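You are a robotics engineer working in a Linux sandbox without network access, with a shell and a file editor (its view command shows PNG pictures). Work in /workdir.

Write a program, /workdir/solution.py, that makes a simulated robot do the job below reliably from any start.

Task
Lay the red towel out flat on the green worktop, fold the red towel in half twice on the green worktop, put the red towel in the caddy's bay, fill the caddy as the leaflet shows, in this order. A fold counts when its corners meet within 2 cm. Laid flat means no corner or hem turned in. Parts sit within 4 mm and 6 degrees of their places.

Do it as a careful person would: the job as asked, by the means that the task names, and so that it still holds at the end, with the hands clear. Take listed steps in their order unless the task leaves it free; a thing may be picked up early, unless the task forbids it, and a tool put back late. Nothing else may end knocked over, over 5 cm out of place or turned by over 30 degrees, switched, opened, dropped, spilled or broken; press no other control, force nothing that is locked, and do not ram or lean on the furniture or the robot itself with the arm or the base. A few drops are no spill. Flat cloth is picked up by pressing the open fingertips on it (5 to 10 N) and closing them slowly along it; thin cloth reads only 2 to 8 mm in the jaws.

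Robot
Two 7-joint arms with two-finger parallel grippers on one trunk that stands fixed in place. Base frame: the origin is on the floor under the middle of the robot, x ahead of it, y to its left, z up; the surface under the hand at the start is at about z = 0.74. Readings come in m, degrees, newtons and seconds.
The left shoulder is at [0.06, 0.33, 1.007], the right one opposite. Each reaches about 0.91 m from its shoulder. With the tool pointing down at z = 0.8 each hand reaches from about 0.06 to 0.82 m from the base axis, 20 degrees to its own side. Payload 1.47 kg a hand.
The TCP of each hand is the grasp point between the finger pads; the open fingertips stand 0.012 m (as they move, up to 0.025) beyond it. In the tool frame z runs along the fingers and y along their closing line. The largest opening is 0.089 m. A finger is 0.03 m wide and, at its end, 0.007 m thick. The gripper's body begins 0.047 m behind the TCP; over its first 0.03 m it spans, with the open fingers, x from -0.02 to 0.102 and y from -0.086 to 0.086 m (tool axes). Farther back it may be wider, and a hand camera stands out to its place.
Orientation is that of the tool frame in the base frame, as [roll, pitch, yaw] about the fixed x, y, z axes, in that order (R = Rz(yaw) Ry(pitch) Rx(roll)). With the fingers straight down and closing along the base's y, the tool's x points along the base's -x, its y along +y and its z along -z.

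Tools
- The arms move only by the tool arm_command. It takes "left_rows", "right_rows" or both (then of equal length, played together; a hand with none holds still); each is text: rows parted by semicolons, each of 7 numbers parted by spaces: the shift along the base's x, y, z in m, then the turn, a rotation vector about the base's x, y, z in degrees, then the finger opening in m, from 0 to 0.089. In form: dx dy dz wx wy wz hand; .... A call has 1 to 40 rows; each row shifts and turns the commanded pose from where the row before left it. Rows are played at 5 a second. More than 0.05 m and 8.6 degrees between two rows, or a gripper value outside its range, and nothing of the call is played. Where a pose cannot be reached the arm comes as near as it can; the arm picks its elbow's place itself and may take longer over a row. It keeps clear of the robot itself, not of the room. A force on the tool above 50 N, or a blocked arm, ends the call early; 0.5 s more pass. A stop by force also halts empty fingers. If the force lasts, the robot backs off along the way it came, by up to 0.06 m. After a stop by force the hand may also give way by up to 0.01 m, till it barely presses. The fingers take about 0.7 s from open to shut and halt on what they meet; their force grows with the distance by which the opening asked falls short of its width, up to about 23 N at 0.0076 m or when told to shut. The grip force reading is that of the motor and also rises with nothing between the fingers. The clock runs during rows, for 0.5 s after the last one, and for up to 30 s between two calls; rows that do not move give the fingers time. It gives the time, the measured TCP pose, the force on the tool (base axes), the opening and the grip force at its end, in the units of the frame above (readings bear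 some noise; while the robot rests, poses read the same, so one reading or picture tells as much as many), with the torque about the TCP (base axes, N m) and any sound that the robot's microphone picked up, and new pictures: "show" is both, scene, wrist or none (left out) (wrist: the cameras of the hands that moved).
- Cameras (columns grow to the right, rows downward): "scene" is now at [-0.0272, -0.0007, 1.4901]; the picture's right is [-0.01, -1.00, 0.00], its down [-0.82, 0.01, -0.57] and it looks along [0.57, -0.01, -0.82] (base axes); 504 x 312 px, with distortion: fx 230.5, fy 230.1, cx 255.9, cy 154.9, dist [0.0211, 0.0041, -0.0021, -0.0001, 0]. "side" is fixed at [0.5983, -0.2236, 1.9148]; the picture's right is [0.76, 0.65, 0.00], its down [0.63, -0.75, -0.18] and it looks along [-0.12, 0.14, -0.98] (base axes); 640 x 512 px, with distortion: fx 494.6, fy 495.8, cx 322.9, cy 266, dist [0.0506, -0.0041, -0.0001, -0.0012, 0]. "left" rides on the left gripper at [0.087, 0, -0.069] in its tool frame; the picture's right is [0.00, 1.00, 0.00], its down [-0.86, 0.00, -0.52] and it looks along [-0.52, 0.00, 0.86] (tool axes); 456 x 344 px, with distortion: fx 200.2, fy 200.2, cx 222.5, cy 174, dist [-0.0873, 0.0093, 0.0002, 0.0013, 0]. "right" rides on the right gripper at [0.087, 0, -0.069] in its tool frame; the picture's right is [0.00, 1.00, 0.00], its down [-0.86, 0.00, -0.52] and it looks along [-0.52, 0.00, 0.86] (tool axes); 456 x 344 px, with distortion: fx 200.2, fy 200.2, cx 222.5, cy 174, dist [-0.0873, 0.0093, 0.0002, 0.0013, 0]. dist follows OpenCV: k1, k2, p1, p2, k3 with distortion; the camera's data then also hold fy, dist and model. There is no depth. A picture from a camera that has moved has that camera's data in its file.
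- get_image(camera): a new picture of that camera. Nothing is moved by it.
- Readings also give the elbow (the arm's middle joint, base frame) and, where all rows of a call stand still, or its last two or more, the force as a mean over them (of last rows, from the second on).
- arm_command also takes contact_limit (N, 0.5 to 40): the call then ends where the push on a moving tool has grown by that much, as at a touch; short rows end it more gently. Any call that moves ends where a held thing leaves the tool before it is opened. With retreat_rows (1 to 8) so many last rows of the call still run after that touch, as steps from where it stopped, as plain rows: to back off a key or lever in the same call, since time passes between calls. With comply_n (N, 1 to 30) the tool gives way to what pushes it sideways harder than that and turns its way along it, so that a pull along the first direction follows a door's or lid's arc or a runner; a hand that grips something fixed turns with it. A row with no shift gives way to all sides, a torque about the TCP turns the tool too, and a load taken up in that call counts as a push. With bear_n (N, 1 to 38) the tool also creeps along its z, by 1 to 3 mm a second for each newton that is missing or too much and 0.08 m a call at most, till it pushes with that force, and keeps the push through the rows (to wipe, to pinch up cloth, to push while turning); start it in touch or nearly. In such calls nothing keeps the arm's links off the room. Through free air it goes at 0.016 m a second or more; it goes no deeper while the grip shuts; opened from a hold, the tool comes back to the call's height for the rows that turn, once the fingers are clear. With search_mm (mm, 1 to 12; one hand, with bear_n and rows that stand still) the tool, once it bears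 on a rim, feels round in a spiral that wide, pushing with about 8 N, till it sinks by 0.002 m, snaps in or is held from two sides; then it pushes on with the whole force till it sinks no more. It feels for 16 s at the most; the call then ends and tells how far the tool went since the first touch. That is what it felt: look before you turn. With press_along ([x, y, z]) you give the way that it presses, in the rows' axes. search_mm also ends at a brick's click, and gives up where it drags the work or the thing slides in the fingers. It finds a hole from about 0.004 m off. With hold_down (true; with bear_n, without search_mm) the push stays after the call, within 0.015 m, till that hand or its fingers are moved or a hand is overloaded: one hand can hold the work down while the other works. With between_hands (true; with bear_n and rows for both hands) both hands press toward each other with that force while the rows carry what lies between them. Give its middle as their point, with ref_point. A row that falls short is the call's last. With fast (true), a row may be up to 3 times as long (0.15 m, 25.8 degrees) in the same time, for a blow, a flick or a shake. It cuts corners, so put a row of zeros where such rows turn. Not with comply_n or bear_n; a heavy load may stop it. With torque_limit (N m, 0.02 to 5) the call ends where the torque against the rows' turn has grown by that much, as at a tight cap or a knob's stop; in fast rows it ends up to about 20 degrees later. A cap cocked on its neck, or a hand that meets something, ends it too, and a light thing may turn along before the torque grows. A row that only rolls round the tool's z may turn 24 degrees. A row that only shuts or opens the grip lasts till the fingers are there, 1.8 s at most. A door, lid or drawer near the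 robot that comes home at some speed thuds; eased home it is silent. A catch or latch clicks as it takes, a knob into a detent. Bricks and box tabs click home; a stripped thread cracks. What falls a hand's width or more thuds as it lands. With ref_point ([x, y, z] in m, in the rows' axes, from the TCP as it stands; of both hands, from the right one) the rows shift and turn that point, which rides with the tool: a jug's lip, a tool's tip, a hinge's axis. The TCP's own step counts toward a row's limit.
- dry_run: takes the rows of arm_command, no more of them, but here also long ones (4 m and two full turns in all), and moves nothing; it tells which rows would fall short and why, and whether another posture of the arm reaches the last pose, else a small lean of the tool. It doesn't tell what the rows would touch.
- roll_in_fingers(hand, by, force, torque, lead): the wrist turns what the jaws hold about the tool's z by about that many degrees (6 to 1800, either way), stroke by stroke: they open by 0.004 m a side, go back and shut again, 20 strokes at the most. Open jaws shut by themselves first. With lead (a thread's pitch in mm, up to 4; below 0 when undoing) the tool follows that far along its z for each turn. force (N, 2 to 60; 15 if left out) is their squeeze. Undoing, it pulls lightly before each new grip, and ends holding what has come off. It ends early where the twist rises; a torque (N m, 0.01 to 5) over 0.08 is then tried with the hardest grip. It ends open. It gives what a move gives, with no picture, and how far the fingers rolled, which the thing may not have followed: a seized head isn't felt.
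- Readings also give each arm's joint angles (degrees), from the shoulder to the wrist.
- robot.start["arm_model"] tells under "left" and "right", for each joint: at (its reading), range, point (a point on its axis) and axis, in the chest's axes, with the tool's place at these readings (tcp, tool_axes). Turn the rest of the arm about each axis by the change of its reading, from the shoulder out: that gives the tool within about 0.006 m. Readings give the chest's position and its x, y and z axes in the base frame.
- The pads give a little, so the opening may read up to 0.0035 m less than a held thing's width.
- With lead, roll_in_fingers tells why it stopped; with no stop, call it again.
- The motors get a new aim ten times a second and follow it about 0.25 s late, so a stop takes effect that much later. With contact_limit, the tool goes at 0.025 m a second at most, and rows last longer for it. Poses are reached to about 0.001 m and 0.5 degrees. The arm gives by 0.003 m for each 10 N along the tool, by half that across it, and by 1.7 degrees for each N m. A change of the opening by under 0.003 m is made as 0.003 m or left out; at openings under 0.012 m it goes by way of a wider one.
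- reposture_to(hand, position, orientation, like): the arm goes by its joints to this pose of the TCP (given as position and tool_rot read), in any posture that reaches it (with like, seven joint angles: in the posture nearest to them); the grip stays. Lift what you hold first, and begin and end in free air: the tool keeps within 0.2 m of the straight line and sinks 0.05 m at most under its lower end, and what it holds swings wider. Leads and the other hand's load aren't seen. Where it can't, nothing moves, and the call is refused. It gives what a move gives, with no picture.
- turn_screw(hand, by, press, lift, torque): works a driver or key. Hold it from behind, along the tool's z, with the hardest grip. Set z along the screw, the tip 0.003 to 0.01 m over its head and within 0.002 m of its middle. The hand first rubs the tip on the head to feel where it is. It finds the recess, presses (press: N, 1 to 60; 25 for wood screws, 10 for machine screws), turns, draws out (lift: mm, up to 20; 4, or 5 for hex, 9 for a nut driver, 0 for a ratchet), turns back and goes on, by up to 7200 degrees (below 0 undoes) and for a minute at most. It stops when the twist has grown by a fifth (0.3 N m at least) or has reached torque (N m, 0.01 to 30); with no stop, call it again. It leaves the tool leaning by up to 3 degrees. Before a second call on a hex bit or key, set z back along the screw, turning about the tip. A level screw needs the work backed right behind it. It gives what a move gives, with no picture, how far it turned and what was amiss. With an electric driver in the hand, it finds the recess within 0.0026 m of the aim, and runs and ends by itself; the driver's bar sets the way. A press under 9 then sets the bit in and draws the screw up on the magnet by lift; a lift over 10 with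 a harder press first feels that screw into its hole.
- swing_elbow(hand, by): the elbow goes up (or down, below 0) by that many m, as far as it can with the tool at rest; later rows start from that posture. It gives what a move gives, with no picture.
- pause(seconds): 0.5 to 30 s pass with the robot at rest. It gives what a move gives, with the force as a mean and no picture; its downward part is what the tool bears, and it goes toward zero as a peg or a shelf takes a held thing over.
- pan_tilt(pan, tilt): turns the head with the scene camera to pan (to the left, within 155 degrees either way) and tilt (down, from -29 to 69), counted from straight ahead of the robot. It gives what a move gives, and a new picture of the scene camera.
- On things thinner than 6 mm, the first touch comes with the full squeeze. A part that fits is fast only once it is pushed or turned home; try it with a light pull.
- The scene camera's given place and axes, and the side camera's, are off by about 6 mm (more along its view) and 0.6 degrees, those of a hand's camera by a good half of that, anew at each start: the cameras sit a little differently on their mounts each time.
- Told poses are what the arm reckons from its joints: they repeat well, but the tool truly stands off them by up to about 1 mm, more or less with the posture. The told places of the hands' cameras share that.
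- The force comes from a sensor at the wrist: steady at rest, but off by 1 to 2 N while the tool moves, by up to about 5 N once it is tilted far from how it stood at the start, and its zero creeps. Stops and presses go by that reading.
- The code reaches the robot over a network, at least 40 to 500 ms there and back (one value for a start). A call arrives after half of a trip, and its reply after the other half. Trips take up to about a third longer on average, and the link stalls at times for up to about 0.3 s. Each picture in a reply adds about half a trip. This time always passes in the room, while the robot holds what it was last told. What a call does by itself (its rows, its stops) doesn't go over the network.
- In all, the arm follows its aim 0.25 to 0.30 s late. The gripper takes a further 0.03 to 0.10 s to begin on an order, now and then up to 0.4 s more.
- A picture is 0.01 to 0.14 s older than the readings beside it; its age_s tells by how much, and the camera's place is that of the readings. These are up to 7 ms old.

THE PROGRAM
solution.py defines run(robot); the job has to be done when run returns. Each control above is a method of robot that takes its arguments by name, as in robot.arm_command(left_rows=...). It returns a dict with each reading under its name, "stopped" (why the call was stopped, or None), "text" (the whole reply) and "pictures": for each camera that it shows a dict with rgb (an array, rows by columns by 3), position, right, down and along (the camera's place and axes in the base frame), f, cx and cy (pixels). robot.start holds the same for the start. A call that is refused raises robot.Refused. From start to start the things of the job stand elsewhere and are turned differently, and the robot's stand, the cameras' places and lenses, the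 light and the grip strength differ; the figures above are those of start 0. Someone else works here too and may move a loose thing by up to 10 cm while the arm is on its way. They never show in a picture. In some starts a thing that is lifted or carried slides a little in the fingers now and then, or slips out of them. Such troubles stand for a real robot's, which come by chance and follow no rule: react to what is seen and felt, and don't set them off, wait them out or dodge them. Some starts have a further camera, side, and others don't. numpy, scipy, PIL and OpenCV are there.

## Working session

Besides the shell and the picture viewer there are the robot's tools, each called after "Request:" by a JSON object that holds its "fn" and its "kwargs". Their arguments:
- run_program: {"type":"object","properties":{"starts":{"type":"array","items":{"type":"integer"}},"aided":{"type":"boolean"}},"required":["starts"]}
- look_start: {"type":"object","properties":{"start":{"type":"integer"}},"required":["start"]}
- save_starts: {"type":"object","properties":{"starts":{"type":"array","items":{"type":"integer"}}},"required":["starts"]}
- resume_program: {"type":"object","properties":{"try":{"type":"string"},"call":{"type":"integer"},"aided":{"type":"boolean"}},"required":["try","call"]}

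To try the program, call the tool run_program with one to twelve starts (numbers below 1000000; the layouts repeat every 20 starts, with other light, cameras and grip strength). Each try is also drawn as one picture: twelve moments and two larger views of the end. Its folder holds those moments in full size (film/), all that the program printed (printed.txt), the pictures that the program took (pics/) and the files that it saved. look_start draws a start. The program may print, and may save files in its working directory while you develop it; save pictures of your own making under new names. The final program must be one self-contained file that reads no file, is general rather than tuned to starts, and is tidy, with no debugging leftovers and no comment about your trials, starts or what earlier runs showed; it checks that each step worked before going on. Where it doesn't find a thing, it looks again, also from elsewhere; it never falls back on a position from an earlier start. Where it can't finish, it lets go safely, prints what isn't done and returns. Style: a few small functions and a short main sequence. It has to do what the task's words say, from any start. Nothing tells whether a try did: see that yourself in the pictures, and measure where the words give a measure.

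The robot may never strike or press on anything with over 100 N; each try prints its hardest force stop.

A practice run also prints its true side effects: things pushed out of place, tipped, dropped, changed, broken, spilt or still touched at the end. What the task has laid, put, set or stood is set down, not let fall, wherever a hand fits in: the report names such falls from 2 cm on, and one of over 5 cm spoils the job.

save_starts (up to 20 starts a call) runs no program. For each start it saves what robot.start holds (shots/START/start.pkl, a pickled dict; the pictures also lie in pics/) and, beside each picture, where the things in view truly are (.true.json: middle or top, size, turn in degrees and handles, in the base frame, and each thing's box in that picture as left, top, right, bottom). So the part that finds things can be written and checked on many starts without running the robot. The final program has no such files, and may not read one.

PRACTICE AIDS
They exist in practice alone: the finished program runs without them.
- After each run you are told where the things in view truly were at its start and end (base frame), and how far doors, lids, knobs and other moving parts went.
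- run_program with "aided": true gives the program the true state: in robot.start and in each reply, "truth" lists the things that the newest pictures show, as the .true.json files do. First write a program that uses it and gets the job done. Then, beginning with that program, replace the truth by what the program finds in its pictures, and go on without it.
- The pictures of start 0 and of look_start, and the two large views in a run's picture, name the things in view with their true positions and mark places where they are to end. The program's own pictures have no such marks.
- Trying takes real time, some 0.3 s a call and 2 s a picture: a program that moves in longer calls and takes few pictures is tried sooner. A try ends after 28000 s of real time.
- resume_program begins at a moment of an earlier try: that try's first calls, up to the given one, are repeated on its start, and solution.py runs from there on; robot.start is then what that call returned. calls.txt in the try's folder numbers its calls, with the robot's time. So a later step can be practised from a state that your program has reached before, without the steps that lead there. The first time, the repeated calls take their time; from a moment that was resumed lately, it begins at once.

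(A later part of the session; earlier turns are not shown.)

Request:
{"fn": "run_program", "kwargs": {"starts": [0,1,2,4,6,7,8,10,16,17,18,19], "aided": true}}

```text
start 0: the program ran to its end; ended at 156 s after 68 calls; force stops 0; side effects: none; picture: runs/020_start0/film.png
truly, at the start (base frame, m): red towel middle [0.486, 0.391, 0.755], its own corners [[0.424, 0.437, 0.741], [0.395, 0.29, 0.742], [0.565, 0.272, 0.741], [0.647, 0.469, 0.741]], 37% lying open; green worktop top [0.56, 0.0, 0.74], turned 90.0 degrees; caddy's bay top [0.453, -0.216, 0.746], turned -96.0 degrees; barbecue caddy middle [0.45, -0.25, 0.757], turned -96.0 degrees; ketchup bottle middle [0.454, -0.467, 0.818], turned -83.0 degrees; mustard bottle middle [0.458, -0.546, 0.818], turned -80.0 degrees; salt pot middle [0.379, -0.552, 0.781], turned 153.0 degrees; pepper pot middle [0.361, -0.473, 0.781], turned -17.0 degrees; leaflet middle [0.729, -0.312, 0.873], turned -90.0 degrees
truly, at the end (base frame, m): red towel middle [0.486, 0.391, 0.755], its own corners [[0.424, 0.437, 0.741], [0.395, 0.29, 0.742], [0.565, 0.272, 0.741], [0.647, 0.469, 0.741]], 37% lying open; green worktop top [0.56, 0.0, 0.74], turned 90.0 degrees; caddy's bay top [0.453, -0.216, 0.746], turned -96.0 degrees; barbecue caddy middle [0.45, -0.25, 0.757], turned -96.0 degrees; ketchup bottle middle [0.541, -0.36, 0.824], turned -83.0 degrees; mustard bottle middle [0.47, -0.353, 0.824], turned -53.0 degrees; salt pot middle [0.371, -0.572, 0.759], turned 145.0 degrees; pepper pot middle [0.361, -0.473, 0.781], turned -17.0 degrees
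the salt pot lies where the hand does not fit

start 1: the program ran to its end; ended at 298 s after 130 calls; force stops 0; side effects: none; picture: runs/020_start1/film.png
truly, at the start (base frame, m): red towel middle [0.628, 0.329, 0.759], its own corners [[0.579, 0.387, 0.741], [0.555, 0.257, 0.746], [0.681, 0.203, 0.741], [0.742, 0.36, 0.741]], 29% lying open; green worktop top [0.66, -0.05, 0.74], turned 90.0 degrees; caddy's bay top [0.537, -0.288, 0.746], turned -91.0 degrees; barbecue caddy middle [0.537, -0.322, 0.757], turned -91.0 degrees; ketchup bottle middle [0.461, -0.665, 0.818], turned 3.0 degrees; mustard bottle middle [0.409, -0.532, 0.818], turned -59.0 degrees; salt pot middle [0.645, -0.568, 0.781], turned 0.0 degrees; pepper pot middle [0.558, -0.551, 0.781], turned 126.0 degrees
truly, at the end (base frame, m): red towel middle [0.628, 0.329, 0.759], its own corners [[0.579, 0.387, 0.741], [0.555, 0.257, 0.746], [0.681, 0.203, 0.741], [0.742, 0.36, 0.741]], 29% lying open; green worktop top [0.66, -0.05, 0.74], turned 90.0 degrees; caddy's bay top [0.537, -0.288, 0.746], turned -91.0 degrees; barbecue caddy middle [0.537, -0.322, 0.757], turned -91.0 degrees; ketchup bottle middle [0.639, -0.422, 0.824], turned 23.0 degrees; mustard bottle middle [0.566, -0.422, 0.824], turned -40.0 degrees; salt pot middle [0.645, -0.568, 0.781], turned 0.0 degrees; pepper pot middle [0.558, -0.551, 0.781], turned 126.0 degrees; leaflet middle [0.824, -0.397, 0.873], turned -88.0 degrees
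the salt pot did not go into its hole

start 2: the program ran to its end; ended at 178 s after 83 calls; force stops 0; side effects: none; picture: runs/020_start2/film.png
truly, at the start (base frame, m): red towel middle [0.57, 0.378, 0.758], its own corners [[0.543, 0.437, 0.741], [0.489, 0.319, 0.745], [0.586, 0.237, 0.741], [0.718, 0.403, 0.741]], 32% lying open; green worktop top [0.61, 0.0, 0.74], turned 90.0 degrees; caddy's bay top [0.507, -0.226, 0.746], turned -87.0 degrees; barbecue caddy middle [0.509, -0.26, 0.757], turned -87.0 degrees; ketchup bottle middle [0.487, -0.582, 0.818], turned -137.0 degrees; mustard bottle middle [0.615, -0.574, 0.818], turned 15.0 degrees; salt pot middle [0.402, -0.536, 0.781], turned 69.0 degrees; pepper pot middle [0.527, -0.498, 0.781], turned -164.0 degrees; leaflet middle [0.773, -0.336, 0.873], turned -90.0 degrees
truly, at the end (base frame, m): red towel middle [0.57, 0.378, 0.758], its own corners [[0.543, 0.437, 0.741], [0.489, 0.319, 0.745], [0.586, 0.237, 0.741], [0.718, 0.403, 0.741]], 32% lying open; green worktop top [0.61, 0.0, 0.74], turned 90.0 degrees; caddy's bay top [0.507, -0.226, 0.746], turned -87.0 degrees; barbecue caddy middle [0.509, -0.26, 0.757], turned -87.0 degrees; ketchup bottle middle [0.617, -0.352, 0.824], turned -126.0 degrees; mustard bottle middle [0.546, -0.357, 0.824], turned 45.0 degrees; salt pot middle [0.492, -0.449, 0.759], turned 94.0 degrees; pepper pot middle [0.527, -0.498, 0.781], turned -164.0 degrees
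the salt pot lies where the hand does not fit

start 4: the program ran to its end; ended at 363 s after 146 calls; force stops 0; side effects: pressed on lobby with the arm or base; picture: runs/020_start4/film.png
truly, at the start (base frame, m): red towel middle [0.388, 0.388, 0.757], its own corners [[0.362, 0.458, 0.741], [0.262, 0.346, 0.741], [0.398, 0.252, 0.741], [0.566, 0.396, 0.741]], 37% lying open; green worktop top [0.46, 0.0, 0.74], turned 90.0 degrees; caddy's bay top [0.352, -0.199, 0.746], turned -82.0 degrees; barbecue caddy middle [0.357, -0.233, 0.757], turned -82.0 degrees; ketchup bottle middle [0.325, -0.621, 0.818], turned 20.0 degrees; mustard bottle middle [0.445, -0.474, 0.818], turned 52.0 degrees; salt pot middle [0.445, -0.58, 0.781], turned 120.0 degrees; pepper pot middle [0.325, -0.516, 0.781], turned -9.0 degrees; leaflet middle [0.634, -0.34, 0.873], turned -90.0 degrees
truly, at the end (base frame, m): red towel middle [0.388, 0.388, 0.757], its own corners [[0.362, 0.458, 0.741], [0.262, 0.346, 0.741], [0.398, 0.252, 0.741], [0.566, 0.396, 0.741]], 37% lying open; green worktop top [0.46, 0.0, 0.74], turned 90.0 degrees; caddy's bay top [0.352, -0.199, 0.746], turned -82.0 degrees; barbecue caddy middle [0.357, -0.233, 0.757], turned -82.0 degrees; ketchup bottle middle [0.472, -0.315, 0.824], turned 40.0 degrees; mustard bottle middle [0.402, -0.325, 0.824], turned 72.0 degrees; salt pot middle [0.445, -0.58, 0.781], turned 120.0 degrees; pepper pot middle [0.325, -0.516, 0.781], turned -9.0 degrees; leaflet middle [0.634, -0.34, 0.873], turned -90.0 degrees
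the salt pot did not go into its hole

start 6: the program ran to its end; ended at 242 s after 99 calls; force stops 0; side effects: none; picture: runs/020_start6/film.png
truly, at the start (base frame, m): red towel middle [0.546, 0.381, 0.757], its own corners [[0.506, 0.434, 0.741], [0.43, 0.304, 0.741], [0.553, 0.225, 0.741], [0.695, 0.439, 0.741]], 35% lying open; green worktop top [0.56, -0.05, 0.74], turned 90.0 degrees; caddy's bay top [0.463, -0.212, 0.746], turned -89.0 degrees; barbecue caddy middle [0.463, -0.246, 0.757], turned -89.0 degrees; ketchup bottle middle [0.455, -0.509, 0.818], turned 122.0 degrees; mustard bottle middle [0.392, -0.653, 0.818], turned -141.0 degrees; salt pot middle [0.474, -0.661, 0.781], turned -30.0 degrees; pepper pot middle [0.573, -0.514, 0.781], turned 95.0 degrees; leaflet middle [0.734, -0.39, 0.873], turned -90.0 degrees
truly, at the end (base frame, m): red towel middle [0.546, 0.381, 0.757], its own corners [[0.506, 0.434, 0.741], [0.43, 0.304, 0.741], [0.553, 0.225, 0.741], [0.695, 0.439, 0.741]], 35% lying open; green worktop top [0.56, -0.05, 0.74], turned 90.0 degrees; caddy's bay top [0.461, -0.206, 0.746], turned -90.0 degrees; barbecue caddy middle [0.461, -0.24, 0.757], turned -90.0 degrees; ketchup bottle middle [0.566, -0.338, 0.824], turned 122.0 degrees; mustard bottle middle [0.495, -0.338, 0.824], turned -75.0 degrees; salt pot middle [0.425, -0.339, 0.787], turned 39.0 degrees; pepper pot middle [0.357, -0.34, 0.787], turned 115.0 degrees

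start 7: the program ran to its end; ended at 387 s after 160 calls; force stops 0; side effects: pressed on lobby with the arm or base; picture: runs/020_start7/film.png
truly, at the start (base frame, m): red towel middle [0.484, 0.405, 0.76], its own corners [[0.425, 0.471, 0.741], [0.392, 0.336, 0.752], [0.519, 0.285, 0.741], [0.594, 0.481, 0.741]], 29% lying open; green worktop top [0.46, 0.05, 0.74], turned 90.0 degrees; caddy's bay top [0.34, -0.209, 0.746], turned -91.0 degrees; barbecue caddy middle [0.339, -0.243, 0.757], turned -91.0 degrees; ketchup bottle middle [0.371, -0.457, 0.818], turned 166.0 degrees; mustard bottle middle [0.236, -0.434, 0.818], turned 91.0 degrees; salt pot middle [0.444, -0.472, 0.781], turned 55.0 degrees; pepper pot middle [0.329, -0.525, 0.781], turned 179.0 degrees; leaflet middle [0.608, -0.285, 0.873], turned -89.0 degrees
truly, at the end (base frame, m): red towel middle [0.484, 0.405, 0.76], its own corners [[0.425, 0.471, 0.741], [0.392, 0.336, 0.752], [0.519, 0.285, 0.741], [0.594, 0.481, 0.741]], 29% lying open; green worktop top [0.46, 0.05, 0.74], turned 90.0 degrees; caddy's bay top [0.34, -0.209, 0.746], turned -91.0 degrees; barbecue caddy middle [0.339, -0.243, 0.757], turned -91.0 degrees; ketchup bottle middle [0.441, -0.342, 0.824], turned -165.0 degrees; mustard bottle middle [0.37, -0.344, 0.824], turned 123.0 degrees; salt pot middle [0.446, -0.472, 0.781], turned 56.0 degrees; pepper pot middle [0.329, -0.525, 0.781], turned 179.0 degrees; leaflet middle [0.608, -0.285, 0.873], turned -89.0 degrees
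the salt pot did not go into its hole

start 8: the program ran to its end; ended at 234 s after 95 calls; force stops 0; side effects: none; picture: runs/020_start8/film.png
truly, at the start (base frame, m): red towel middle [0.552, 0.279, 0.759], its own corners [[0.498, 0.333, 0.741], [0.463, 0.2, 0.741], [0.589, 0.159, 0.741], [0.71, 0.315, 0.741]], 30% lying open; green worktop top [0.61, -0.1, 0.74], turned 90.0 degrees; caddy's bay top [0.525, -0.334, 0.746], turned -180.0 degrees; barbecue caddy middle [0.491, -0.335, 0.757], turned -180.0 degrees; ketchup bottle middle [0.471, -0.525, 0.818], turned -9.0 degrees; mustard bottle middle [0.595, -0.568, 0.818], turned 14.0 degrees; salt pot middle [0.638, -0.655, 0.781], turned 160.0 degrees; pepper pot middle [0.428, -0.629, 0.781], turned 45.0 degrees
truly, at the end (base frame, m): red towel middle [0.552, 0.279, 0.759], its own corners [[0.498, 0.333, 0.741], [0.463, 0.2, 0.741], [0.589, 0.159, 0.741], [0.71, 0.315, 0.741]], 30% lying open; green worktop top [0.61, -0.1, 0.74], turned 90.0 degrees; caddy's bay top [0.522, -0.329, 0.746], turned 180.0 degrees; barbecue caddy middle [0.488, -0.329, 0.757], turned 180.0 degrees; ketchup bottle middle [0.389, -0.432, 0.824], turned -10.0 degrees; mustard bottle middle [0.39, -0.362, 0.824], turned 13.0 degrees; salt pot middle [0.389, -0.289, 0.787], turned 71.0 degrees; pepper pot middle [0.389, -0.225, 0.787], turned 45.0 degrees

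start 10: the program ran to its end; ended at 174 s after 71 calls; force stops 0; side effects: none; picture: runs/020_start10/film.png
truly, at the start (base frame, m): red towel middle [0.553, 0.316, 0.758], its own corners [[0.49, 0.349, 0.741], [0.478, 0.201, 0.742], [0.646, 0.228, 0.741], [0.682, 0.421, 0.741]], 33% lying open; green worktop top [0.61, -0.1, 0.74], turned 90.0 degrees; caddy's bay top [0.501, -0.291, 0.746], turned -94.0 degrees; barbecue caddy middle [0.498, -0.325, 0.757], turned -94.0 degrees; ketchup bottle middle [0.406, -0.661, 0.818], turned 102.0 degrees; mustard bottle middle [0.494, -0.584, 0.818], turned -156.0 degrees; salt pot middle [0.634, -0.575, 0.781], turned -107.0 degrees; pepper pot middle [0.655, -0.66, 0.781], turned -117.0 degrees
truly, at the end (base frame, m): red towel middle [0.553, 0.316, 0.758], its own corners [[0.49, 0.349, 0.741], [0.478, 0.201, 0.742], [0.646, 0.228, 0.741], [0.682, 0.421, 0.741]], 33% lying open; green worktop top [0.61, -0.1, 0.74], turned 90.0 degrees; caddy's bay top [0.501, -0.291, 0.746], turned -94.0 degrees; barbecue caddy middle [0.498, -0.325, 0.757], turned -94.0 degrees; ketchup bottle middle [0.595, -0.43, 0.824], turned 32.0 degrees; mustard bottle middle [0.523, -0.426, 0.824], turned -135.0 degrees; salt pot middle [0.634, -0.575, 0.781], turned -107.0 degrees; pepper pot middle [0.655, -0.66, 0.781], turned -117.0 degrees
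the salt pot lies where the hand does not fit

start 16: the program ran to its end; ended at 335 s after 130 calls; force stops 0; side effects: none; picture: runs/020_start16/film.png
truly, at the start (base frame, m): red towel middle [0.639, 0.382, 0.758], its own corners [[0.588, 0.443, 0.741], [0.545, 0.331, 0.763], [0.663, 0.239, 0.741], [0.792, 0.429, 0.741]], 32% lying open; green worktop top [0.61, -0.05, 0.74], turned 90.0 degrees; caddy's bay top [0.513, -0.273, 0.746], turned -85.0 degrees; barbecue caddy middle [0.517, -0.307, 0.757], turned -85.0 degrees; ketchup bottle middle [0.494, -0.508, 0.818], turned -4.0 degrees; mustard bottle middle [0.412, -0.576, 0.818], turned 18.0 degrees; salt pot middle [0.559, -0.549, 0.781], turned 13.0 degrees; pepper pot middle [0.569, -0.629, 0.781], turned -60.0 degrees
truly, at the end (base frame, m): red towel middle [0.639, 0.382, 0.758], its own corners [[0.588, 0.443, 0.741], [0.545, 0.331, 0.763], [0.663, 0.239, 0.741], [0.792, 0.429, 0.741]], 32% lying open; green worktop top [0.61, -0.05, 0.74], turned 90.0 degrees; caddy's bay top [0.513, -0.273, 0.746], turned -85.0 degrees; barbecue caddy middle [0.517, -0.307, 0.757], turned -85.0 degrees; ketchup bottle middle [0.628, -0.395, 0.824], turned 26.0 degrees; mustard bottle middle [0.556, -0.404, 0.824], turned 18.0 degrees; salt pot middle [0.559, -0.549, 0.781], turned 13.0 degrees; pepper pot middle [0.569, -0.629, 0.781], turned -60.0 degrees; leaflet middle [0.784, -0.39, 0.873], turned -90.0 degrees
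the salt pot did not go into its hole

start 17: the program ran to its end; ended at 203 s after 85 calls; force stops 0; side effects: none; picture: runs/020_start17/film.png
truly, at the start (base frame, m): red towel middle [0.529, 0.376, 0.759], its own corners [[0.499, 0.439, 0.741], [0.441, 0.332, 0.773], [0.554, 0.245, 0.741], [0.669, 0.412, 0.741]], 29% lying open; green worktop top [0.61, -0.05, 0.74], turned 90.0 degrees; caddy's bay top [0.503, -0.246, 0.746], turned -94.0 degrees; barbecue caddy middle [0.5, -0.28, 0.757], turned -94.0 degrees; ketchup bottle middle [0.553, -0.493, 0.818], turned -137.0 degrees; mustard bottle middle [0.378, -0.523, 0.818], turned -136.0 degrees; salt pot middle [0.608, -0.574, 0.781], turned -27.0 degrees; pepper pot middle [0.529, -0.592, 0.781], turned 21.0 degrees
truly, at the end (base frame, m): red towel middle [0.529, 0.376, 0.759], its own corners [[0.499, 0.439, 0.741], [0.441, 0.332, 0.773], [0.554, 0.245, 0.741], [0.669, 0.412, 0.741]], 29% lying open; green worktop top [0.61, -0.05, 0.74], turned 90.0 degrees; caddy's bay top [0.496, -0.249, 0.746], turned -94.0 degrees; barbecue caddy middle [0.493, -0.283, 0.757], turned -94.0 degrees; ketchup bottle middle [0.589, -0.388, 0.824], turned -136.0 degrees; mustard bottle middle [0.517, -0.385, 0.824], turned -106.0 degrees; salt pot middle [0.447, -0.378, 0.787], turned -8.0 degrees; pepper pot middle [0.381, -0.375, 0.787], turned 41.0 degrees

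start 18: the program ran to its end; ended at 267 s after 115 calls; force stops 0; side effects: none; picture: runs/020_start18/film.png
truly, at the start (base frame, m): red towel middle [0.547, 0.271, 0.758], its own corners [[0.525, 0.339, 0.741], [0.443, 0.228, 0.743], [0.547, 0.119, 0.741], [0.706, 0.265, 0.741]], 32% lying open; green worktop top [0.56, -0.1, 0.74], turned 90.0 degrees; caddy's bay top [0.508, -0.367, 0.746], turned 177.0 degrees; barbecue caddy middle [0.474, -0.365, 0.757], turned 177.0 degrees; ketchup bottle middle [0.533, -0.56, 0.818], turned -79.0 degrees; mustard bottle middle [0.473, -0.696, 0.818], turned 105.0 degrees; salt pot middle [0.468, -0.564, 0.781], turned 99.0 degrees; pepper pot middle [0.36, -0.676, 0.781], turned 166.0 degrees; leaflet middle [0.734, -0.44, 0.873], turned -90.0 degrees
truly, at the end (base frame, m): red towel middle [0.547, 0.271, 0.758], its own corners [[0.525, 0.339, 0.741], [0.443, 0.228, 0.743], [0.547, 0.119, 0.741], [0.706, 0.265, 0.741]], 32% lying open; green worktop top [0.56, -0.1, 0.74], turned 90.0 degrees; caddy's bay top [0.503, -0.361, 0.746], turned 178.0 degrees; barbecue caddy middle [0.469, -0.36, 0.757], turned 178.0 degrees; ketchup bottle middle [0.366, -0.459, 0.824], turned -107.0 degrees; mustard bottle middle [0.369, -0.387, 0.824], turned 106.0 degrees; salt pot middle [0.371, -0.318, 0.787], turned 130.0 degrees; pepper pot middle [0.371, -0.251, 0.787], turned 167.0 degrees; leaflet middle [0.734, -0.44, 0.873], turned -90.0 degrees

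start 19: the program ran to its end; ended at 343 s after 130 calls; force stops 0; side effects: none; picture: runs/020_start19/film.png
truly, at the start (base frame, m): red towel middle [0.614, 0.35, 0.757], its own corners [[0.556, 0.387, 0.741], [0.571, 0.247, 0.741], [0.704, 0.239, 0.741], [0.74, 0.451, 0.742]], 33% lying open; green worktop top [0.61, -0.05, 0.74], turned 90.0 degrees; caddy's bay top [0.495, -0.279, 0.746], turned -92.0 degrees; barbecue caddy middle [0.494, -0.313, 0.757], turned -92.0 degrees; ketchup bottle middle [0.427, -0.506, 0.818], turned 169.0 degrees; mustard bottle middle [0.44, -0.644, 0.818], turned -40.0 degrees; salt pot middle [0.579, -0.561, 0.781], turned -112.0 degrees; pepper pot middle [0.591, -0.628, 0.781], turned -107.0 degrees; leaflet middle [0.771, -0.353, 0.873], turned -92.0 degrees
truly, at the end (base frame, m): red towel middle [0.614, 0.35, 0.757], its own corners [[0.556, 0.387, 0.741], [0.571, 0.247, 0.741], [0.704, 0.239, 0.741], [0.74, 0.451, 0.742]], 33% lying open; green worktop top [0.61, -0.05, 0.74], turned 90.0 degrees; caddy's bay top [0.495, -0.279, 0.746], turned -92.0 degrees; barbecue caddy middle [0.494, -0.313, 0.757], turned -92.0 degrees; ketchup bottle middle [0.594, -0.416, 0.824], turned 168.0 degrees; mustard bottle middle [0.521, -0.414, 0.824], turned 1.0 degrees; salt pot middle [0.579, -0.561, 0.781], turned -112.0 degrees; pepper pot middle [0.591, -0.628, 0.781], turned -107.0 degrees; leaflet middle [0.771, -0.353, 0.873], turned -92.0 degrees
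the salt pot did not go into its hole
```

```bash
cd /workdir && ls && ls src dev && wc -l src/*
```

```text
__pycache__
dev
pics
runs
shots
solution.py
src
start0
view
dev:
crop.py
e1.py
e10.py
e11.py
e12.py
e13.py
e14.py
e15.py
e16.py
e2.py
e3.py
e4.py
e5.py
e6.py
e7.py
e8.py
e9.py
lay.py
lg.sh
lib0.py
lib1.py
load.py
mk.sh
mont.py
pm.py
sh19.pkl
t1.py
t2.py
t3.py
t4.py
t5.py
t6.py
t7.py
t8.py
t9.py
v1.py
v2.py
v3.py
v4.py
v5.py
x1.py
x2.py
zoom.py

src:
a_base.py
b_view.py
c_room.py
d_items.py
e_scene.py
h_fill.py
  153 src/a_base.py
  118 src/b_view.py
   75 src/c_room.py
  119 src/d_items.py
   98 src/e_scene.py
  165 src/h_fill.py
  728 total
```

```bash
cd /workdir && cat src/a_base.py src/b_view.py
```

```text
"""Lay a towel flat, fold it twice, stow it in the caddy's bay and fill the caddy's holes.

A hand's pose is the array [x, y, z, heading, lean x, lean y, opening]: the heading is the
bearing from the TCP to the hand's camera, the lean is how far the fingers point off the vertical.
"""
import os, pickle, time  #DEV
from collections import namedtuple
from itertools import chain

import cv2
import numpy as np
from scipy import ndimage, optimize
from scipy.spatial.transform import Rotation

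LEFT, RIGHT = "left", "right"
SHOULDER = {LEFT: np.array([0.06, 0.33, 1.007]), RIGHT: np.array([0.06, -0.33, 1.007])}
OPEN = 0.089
TABLE = 0.74
np.set_printoptions(precision=3, suppress=True, linewidth=200)  #DEV
def log(*a):  #DEV
    with open('log.txt', 'a') as f: print(*a, file=f)  #DEV


class Failed(Exception):
    """A step did not work out."""


# ---------------------------------------------------------------- geometry

def unit(degrees):
    return np.array([np.cos(np.radians(degrees)), np.sin(np.radians(degrees))])


def bearing(vector):
    return np.degrees(np.arctan2(vector[1], vector[0]))


def wrap(degrees, period=360.0):
    return (degrees + period / 2) % period - period / 2


def length(vector):
    return np.linalg.norm(vector, axis=-1)


def turned(points, degrees):
    return np.asarray(points) @ np.array([unit(degrees), unit(degrees + 90)])


def pose(xy, z, heading, opening, lean=(0, 0)):
    return np.array([xy[0], xy[1], z, heading, lean[0], lean[1], opening], float)


def changed(old, shift=(0, 0, 0), z=None, heading=None, lean=None, opening=None):
    new = old.copy()
    new[:len(shift)] += shift
    for index, value in ((2, z), (3, heading), (slice(4, 6), lean), (6, opening)):
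        if value is not None:
            new[index] = value
    return new


def attitude(p):
    return Rotation.from_rotvec([p[5], -p[4], 0], degrees=True) * Rotation.from_euler("xz", [180, p[3]], degrees=True)


def azimuth(hand, xy):
    return bearing(np.asarray(xy)[:2] - SHOULDER[hand][:2])


def stretch(hand, p):
    """Distance from the shoulder to the wrist that a pose asks for."""
    outward = np.append(unit(azimuth(hand, p)), 0)
    along = attitude(p).apply([0, 0, 1])
    across = outward - along * (outward @ along)
    return length(p[:3] - 0.247 * along - 0.076 * across / length(across) - SHOULDER[hand])


def in_reach(hand, p):
    """The pose, leant away from the shoulder as far as its reach needs."""
    for extra in range(61):
        leant = changed(p, lean=p[4:6] + extra * unit(azimuth(hand, p)))
        if stretch(hand, leant) < 0.635:
            break
    return leant


# ---------------------------------------------------------------- arms

class Arms:
    """Moves the hands through poses and takes their pictures."""

    def __init__(self, robot):
        self.robot = robot
        self.state = robot.start
        self.opening = {LEFT: OPEN, RIGHT: OPEN}
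        self.camera_shift = {LEFT: np.zeros(3), RIGHT: np.zeros(3)}
        self.n = 0; self.things = {}  #DEV
        for h in self.opening:  #DEV
            self.opening[h] = 0.0 if self.state[h + '_finger_force'] > 8 else min(OPEN, self.state[h + '_grip_width'])  #DEV

    def at(self, hand):
        turn = Rotation.from_euler("xyz", self.state[hand + "_tool_rot"], degrees=True)
        along = turn.apply([0, 0, 1])
        lean = unit(bearing(along)) * np.degrees(np.arccos(np.clip(-along[2], -1, 1)))
        heading = bearing((Rotation.from_rotvec([-lean[1], lean[0], 0], degrees=True) * turn).apply([1, 0, 0]))
        place = self.state[hand + "_position"]
        wound = azimuth(hand, place) + self.state[hand + "_joint angles"][6] * (1 if hand == LEFT else -1)
        return pose(place, place[2], wound + wrap(heading - wound), self.opening[hand], lean)

    def width(self, hand):
        return self.state[hand + "_grip_width"]

    def move(self, paths, step=0.045, rest=0, **options):
        """Go through each hand's list of poses, leg by leg together; tells why it stopped, if it did."""
        paths = {hand: np.vstack([self.at(hand), path]) for hand, path in paths.items()}
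        rows = {hand: [] for hand in paths}
        for leg in range(len(next(iter(paths.values()))) - 1):
            spans = [path[leg + 1] - path[leg] for path in paths.values()]
            count = max(max(length(s[:3]) / step, (abs(s[3]) + length(s[4:6])) / 8, 1) for s in spans)
            for hand, path in paths.items():
                poses = np.linspace(path[leg], path[leg + 1], int(np.ceil(count)) + 1)
                rows[hand] += [[*(b[:3] - a[:3]), *(attitude(b) * attitude(a).inv()).as_rotvec(degrees=True), b[6]]
                               for a, b in zip(poses, poses[1:])]
        return self.play({hand: r + [[0] * 6 + r[-1][6:]] * rest for hand, r in rows.items()}, **options)

    def play(self, rows, **options):
        for first in range(0, len(next(iter(rows.values()))), 40):
            part = {hand: r[first:first + 40] for hand, r in rows.items()}
            texts = {hand + "_rows": ";".join(" ".join(f"{v:.5f}" for v in row) for row in r) for hand, r in part.items()}
            t0 = self.state['time_s']  #DEV
            self.state = self.robot.arm_command(**texts, **options)
            self.opening.update({hand: r[-1][6] for hand, r in part.items()})
            self.n += 1; s = self.state  #DEV
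            short = [l[:130] for l in s['text'].split('\n') if 'out of reach' in l or 'sound' in l or 'clear of' in l or 'first touch' in l]  #DEV
            log(f"#{self.n} t={s['time_s']:.1f} ({s['time_s']-t0:.1f})", *[f"{h[0].upper()} {self.at(h)[:3]} {self.at(h)[3:6].round().astype(int)} F{s[h+'_force']} w{s[h+'_grip_width']} j{np.round(s[h+'_joint angles']).astype(int)}" for h in rows], (s['stopped'] or '')[:110], *short)  #DEV
            if self.state["stopped"]:
                break
        return self.state["stopped"]

    def unwind(self, hand, p):
        """Go by the joints to a pose, with the elbow up and the wrist in the middle of its range."""
        swing = azimuth(hand, p) * (-1 if hand == LEFT else 1)
        self.state = self.robot.reposture_to(hand=hand, position=list(p[:3]), like=[swing, -30, 0, 135, 0, 60, swing],
                                             orientation=list(attitude(p).as_euler("xyz", degrees=True)))
        self.n += 1; log(f"#{self.n} t={self.state['time_s']:.1f} reposture", hand, self.state[hand + '_joint angles'], self.state['stopped'])  #DEV

    def look(self, hand):
        reply = self.robot.get_image(camera=hand)
        self.n += 1; self.things.update({t['name']: t for t in reply.get('truth') or []})  #DEV
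        pickle.dump({'pic': reply['pictures'][hand], 'truth': dict(self.things), 'at': self.at(hand), 'hand': hand, 'shift': self.camera_shift[hand], 'width': self.width(hand)}, open(f'p{self.n:03d}.pkl', 'wb'))  #DEV
        t = self.things.get('red towel'); log(f'#{self.n} look', hand, *([np.round(np.array(t['own_corners']) * 1000).astype(int).tolist(), t['lies_open']] if t else []))  #DEV
        return View(reply["pictures"][hand], self.camera_shift[hand], self.width(hand))


# ---------------------------------------------------------------- pictures

MOUNT = np.array([0.0868, 0.0, -0.07])
CAMERA_AXES = np.array([[0, 1, 0], [-0.856, 0, -0.517], [-0.517, 0, 0.856]])


class View:
    """A hand camera's picture, with colours told against the worktop's green."""

    def __init__(self, picture, shift, opening):
        self.picture = picture
        self.tool_axes = CAMERA_AXES.T @ np.array([picture["right"], picture["down"], picture["along"]])
        self.eye = picture["position"] + shift @ self.tool_axes
        rgb = cv2.GaussianBlur(picture["rgb"].astype(np.float32), (0, 0), 0.7) + 3
        tones = np.log(np.dstack([rgb[..., 0] / rgb[..., 1], rgb[..., 2] / rgb[..., 1], rgb.mean(-1)]))
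        green = (abs(tones[..., 0] + tones[..., 1] + 0.38) < 0.13) & (abs(tones[..., 1] + 0.26) < 0.18) & (tones[..., 2] > 3.5)
        worktop = np.median(tones[green], axis=0) if green.sum() > 500 else np.array([-0.1, -0.26, 4.8], np.float32)
        self.tones = tones - worktop
        self.clear = np.ones(green.shape, np.uint8)
        self.clear[199:] = 0
        if opening > 0.085:
            self.clear[:300, 165:280] = 1

    def pixels(self, points):
        p = self.picture
        rays = np.asarray(points, float) - self.eye
        depth = np.maximum(rays @ p["along"], 1e-6)
        x, y = rays @ p["right"] / depth, rays @ p["down"] / depth
        k1, k2, p1, p2, k3 = p["dist"]
        r2 = np.minimum(x * x + y * y, 4)
        radial = 1 + r2 * (k1 + r2 * (k2 + r2 * k3))
        columns = p["f"] * (x * radial + 2 * p1 * x * y + p2 * (r2 + 2 * x * x)) + p["cx"]
        rows = p["fy"] * (y * radial + p1 * (r2 + 2 * y * y) + 2 * p2 * x * y) + p["cy"]
        return np.array([rows, columns])



class Plan:
    """A view redrawn as a map of a level plane; what the camera does not see is NaN."""

    def __init__(self, view, low, high, z=TABLE, step=0.001):
        self.low, self.z, self.step, self.eye = np.array(low), z, step, view.eye
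        self.xy = grid(low, high, step)
        rows, columns = view.pixels(np.dstack([self.xy, np.full(self.xy.shape[:2], z)])).astype(np.float32)
        tones = cv2.remap(view.tones, columns, rows, cv2.INTER_LINEAR)
        self.seen = cv2.remap(view.clear, columns, rows, cv2.INTER_NEAREST) > 0
        tones[~self.seen] = np.nan
        self.red, self.blue, self.light = np.moveaxis(tones, -1, 0)

    def cells(self, xy):
        return (np.asarray(xy) - self.low) / self.step

    def sample(self, layer, xy):
        return ndimage.map_coordinates(layer, np.moveaxis(self.cells(xy), -1, 0), order=1, cval=np.nan, output=float)

    def shadow(self, points):
        """Where points in space are seen on the plane."""
        return self.eye[:2] + (points[:, :2] - self.eye[:2]) * (self.eye[2] - self.z) / (self.eye[2] - points[:, 2:])


def grid(low, high, step):
    return np.stack(np.meshgrid(np.arange(low[0], high[0], step), np.arange(low[1], high[1], step), indexing="ij"), -1)


def circle(radius, count=24):
    return radius * unit(np.linspace(0, 360, count, endpoint=False)).T


def box(half_x, half_y):
    return np.array([[1, 1], [-1, 1], [-1, -1], [1, -1], [1, 1]]) * [half_x, half_y]


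def ramp(values, zero, one):
    return np.clip((values - zero) / (one - zero), 0, 1)


def blobs(mask, least):
    """The connected parts of a mask that have at least so many cells, the largest first."""
    labels, _ = ndimage.label(mask)
    sizes = np.bincount(labels.ravel())[1:]
    return [labels == index + 1 for index in np.argsort(-sizes) if sizes[index] >= least]


def outline(corners, count):
    return np.concatenate([np.linspace(a, b, count + 2)[1:-1] for a, b in zip(corners, corners[1:])])


def climb(score, start, steps):
    """The parameters near the start that give the highest score."""
    simplex = np.vstack([np.zeros(len(start)), np.eye(len(start))])
    found = optimize.minimize(lambda v: -score(start + v * steps), simplex[0], method="Nelder-Mead",
                              options={"initial_simplex": simplex, "xatol": 0.02, "fatol": 1e-3})
    return start + found.x * steps


def finger_edges(opening, margin):
    """Points round the silhouette of both open fingertips, in the tool frame."""
    front, back, tip = 0.016 + margin, 0.0132 + margin, 0.0097 + margin
    inner, outer = opening / 2 - margin, opening / 2 + 0.0075 + margin
    edge = outline(np.array([[front, outer, -0.004], [front, outer, tip], [front, inner, tip],
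                             [-back, inner, tip], [-back, inner, -0.008]]), 8)
    return np.vstack([edge, edge * [1, -1, 1]])


def camera_shift(view, opening):
    """How far the camera sits from its told place, from where it sees the fingertips, and how clearly it does."""
    def contrast(shift, margin):
        inside, outside = (view.pixels(view.eye + (finger_edges(opening, m) - MOUNT - shift) @ view.tool_axes)
                           for m in (-margin, margin))
        return np.mean(ndimage.map_coordinates(shade, outside, order=1) - ndimage.map_coordinates(shade, inside, order=1))

    shade = np.exp(view.tones[..., 2])
    shift = np.zeros(3)
    for margin in (0.005, 0.002, 0.0007):
        shift = climb(lambda s: contrast(s, margin), shift, margin)
    return shift, contrast(shift, 0.002)
```

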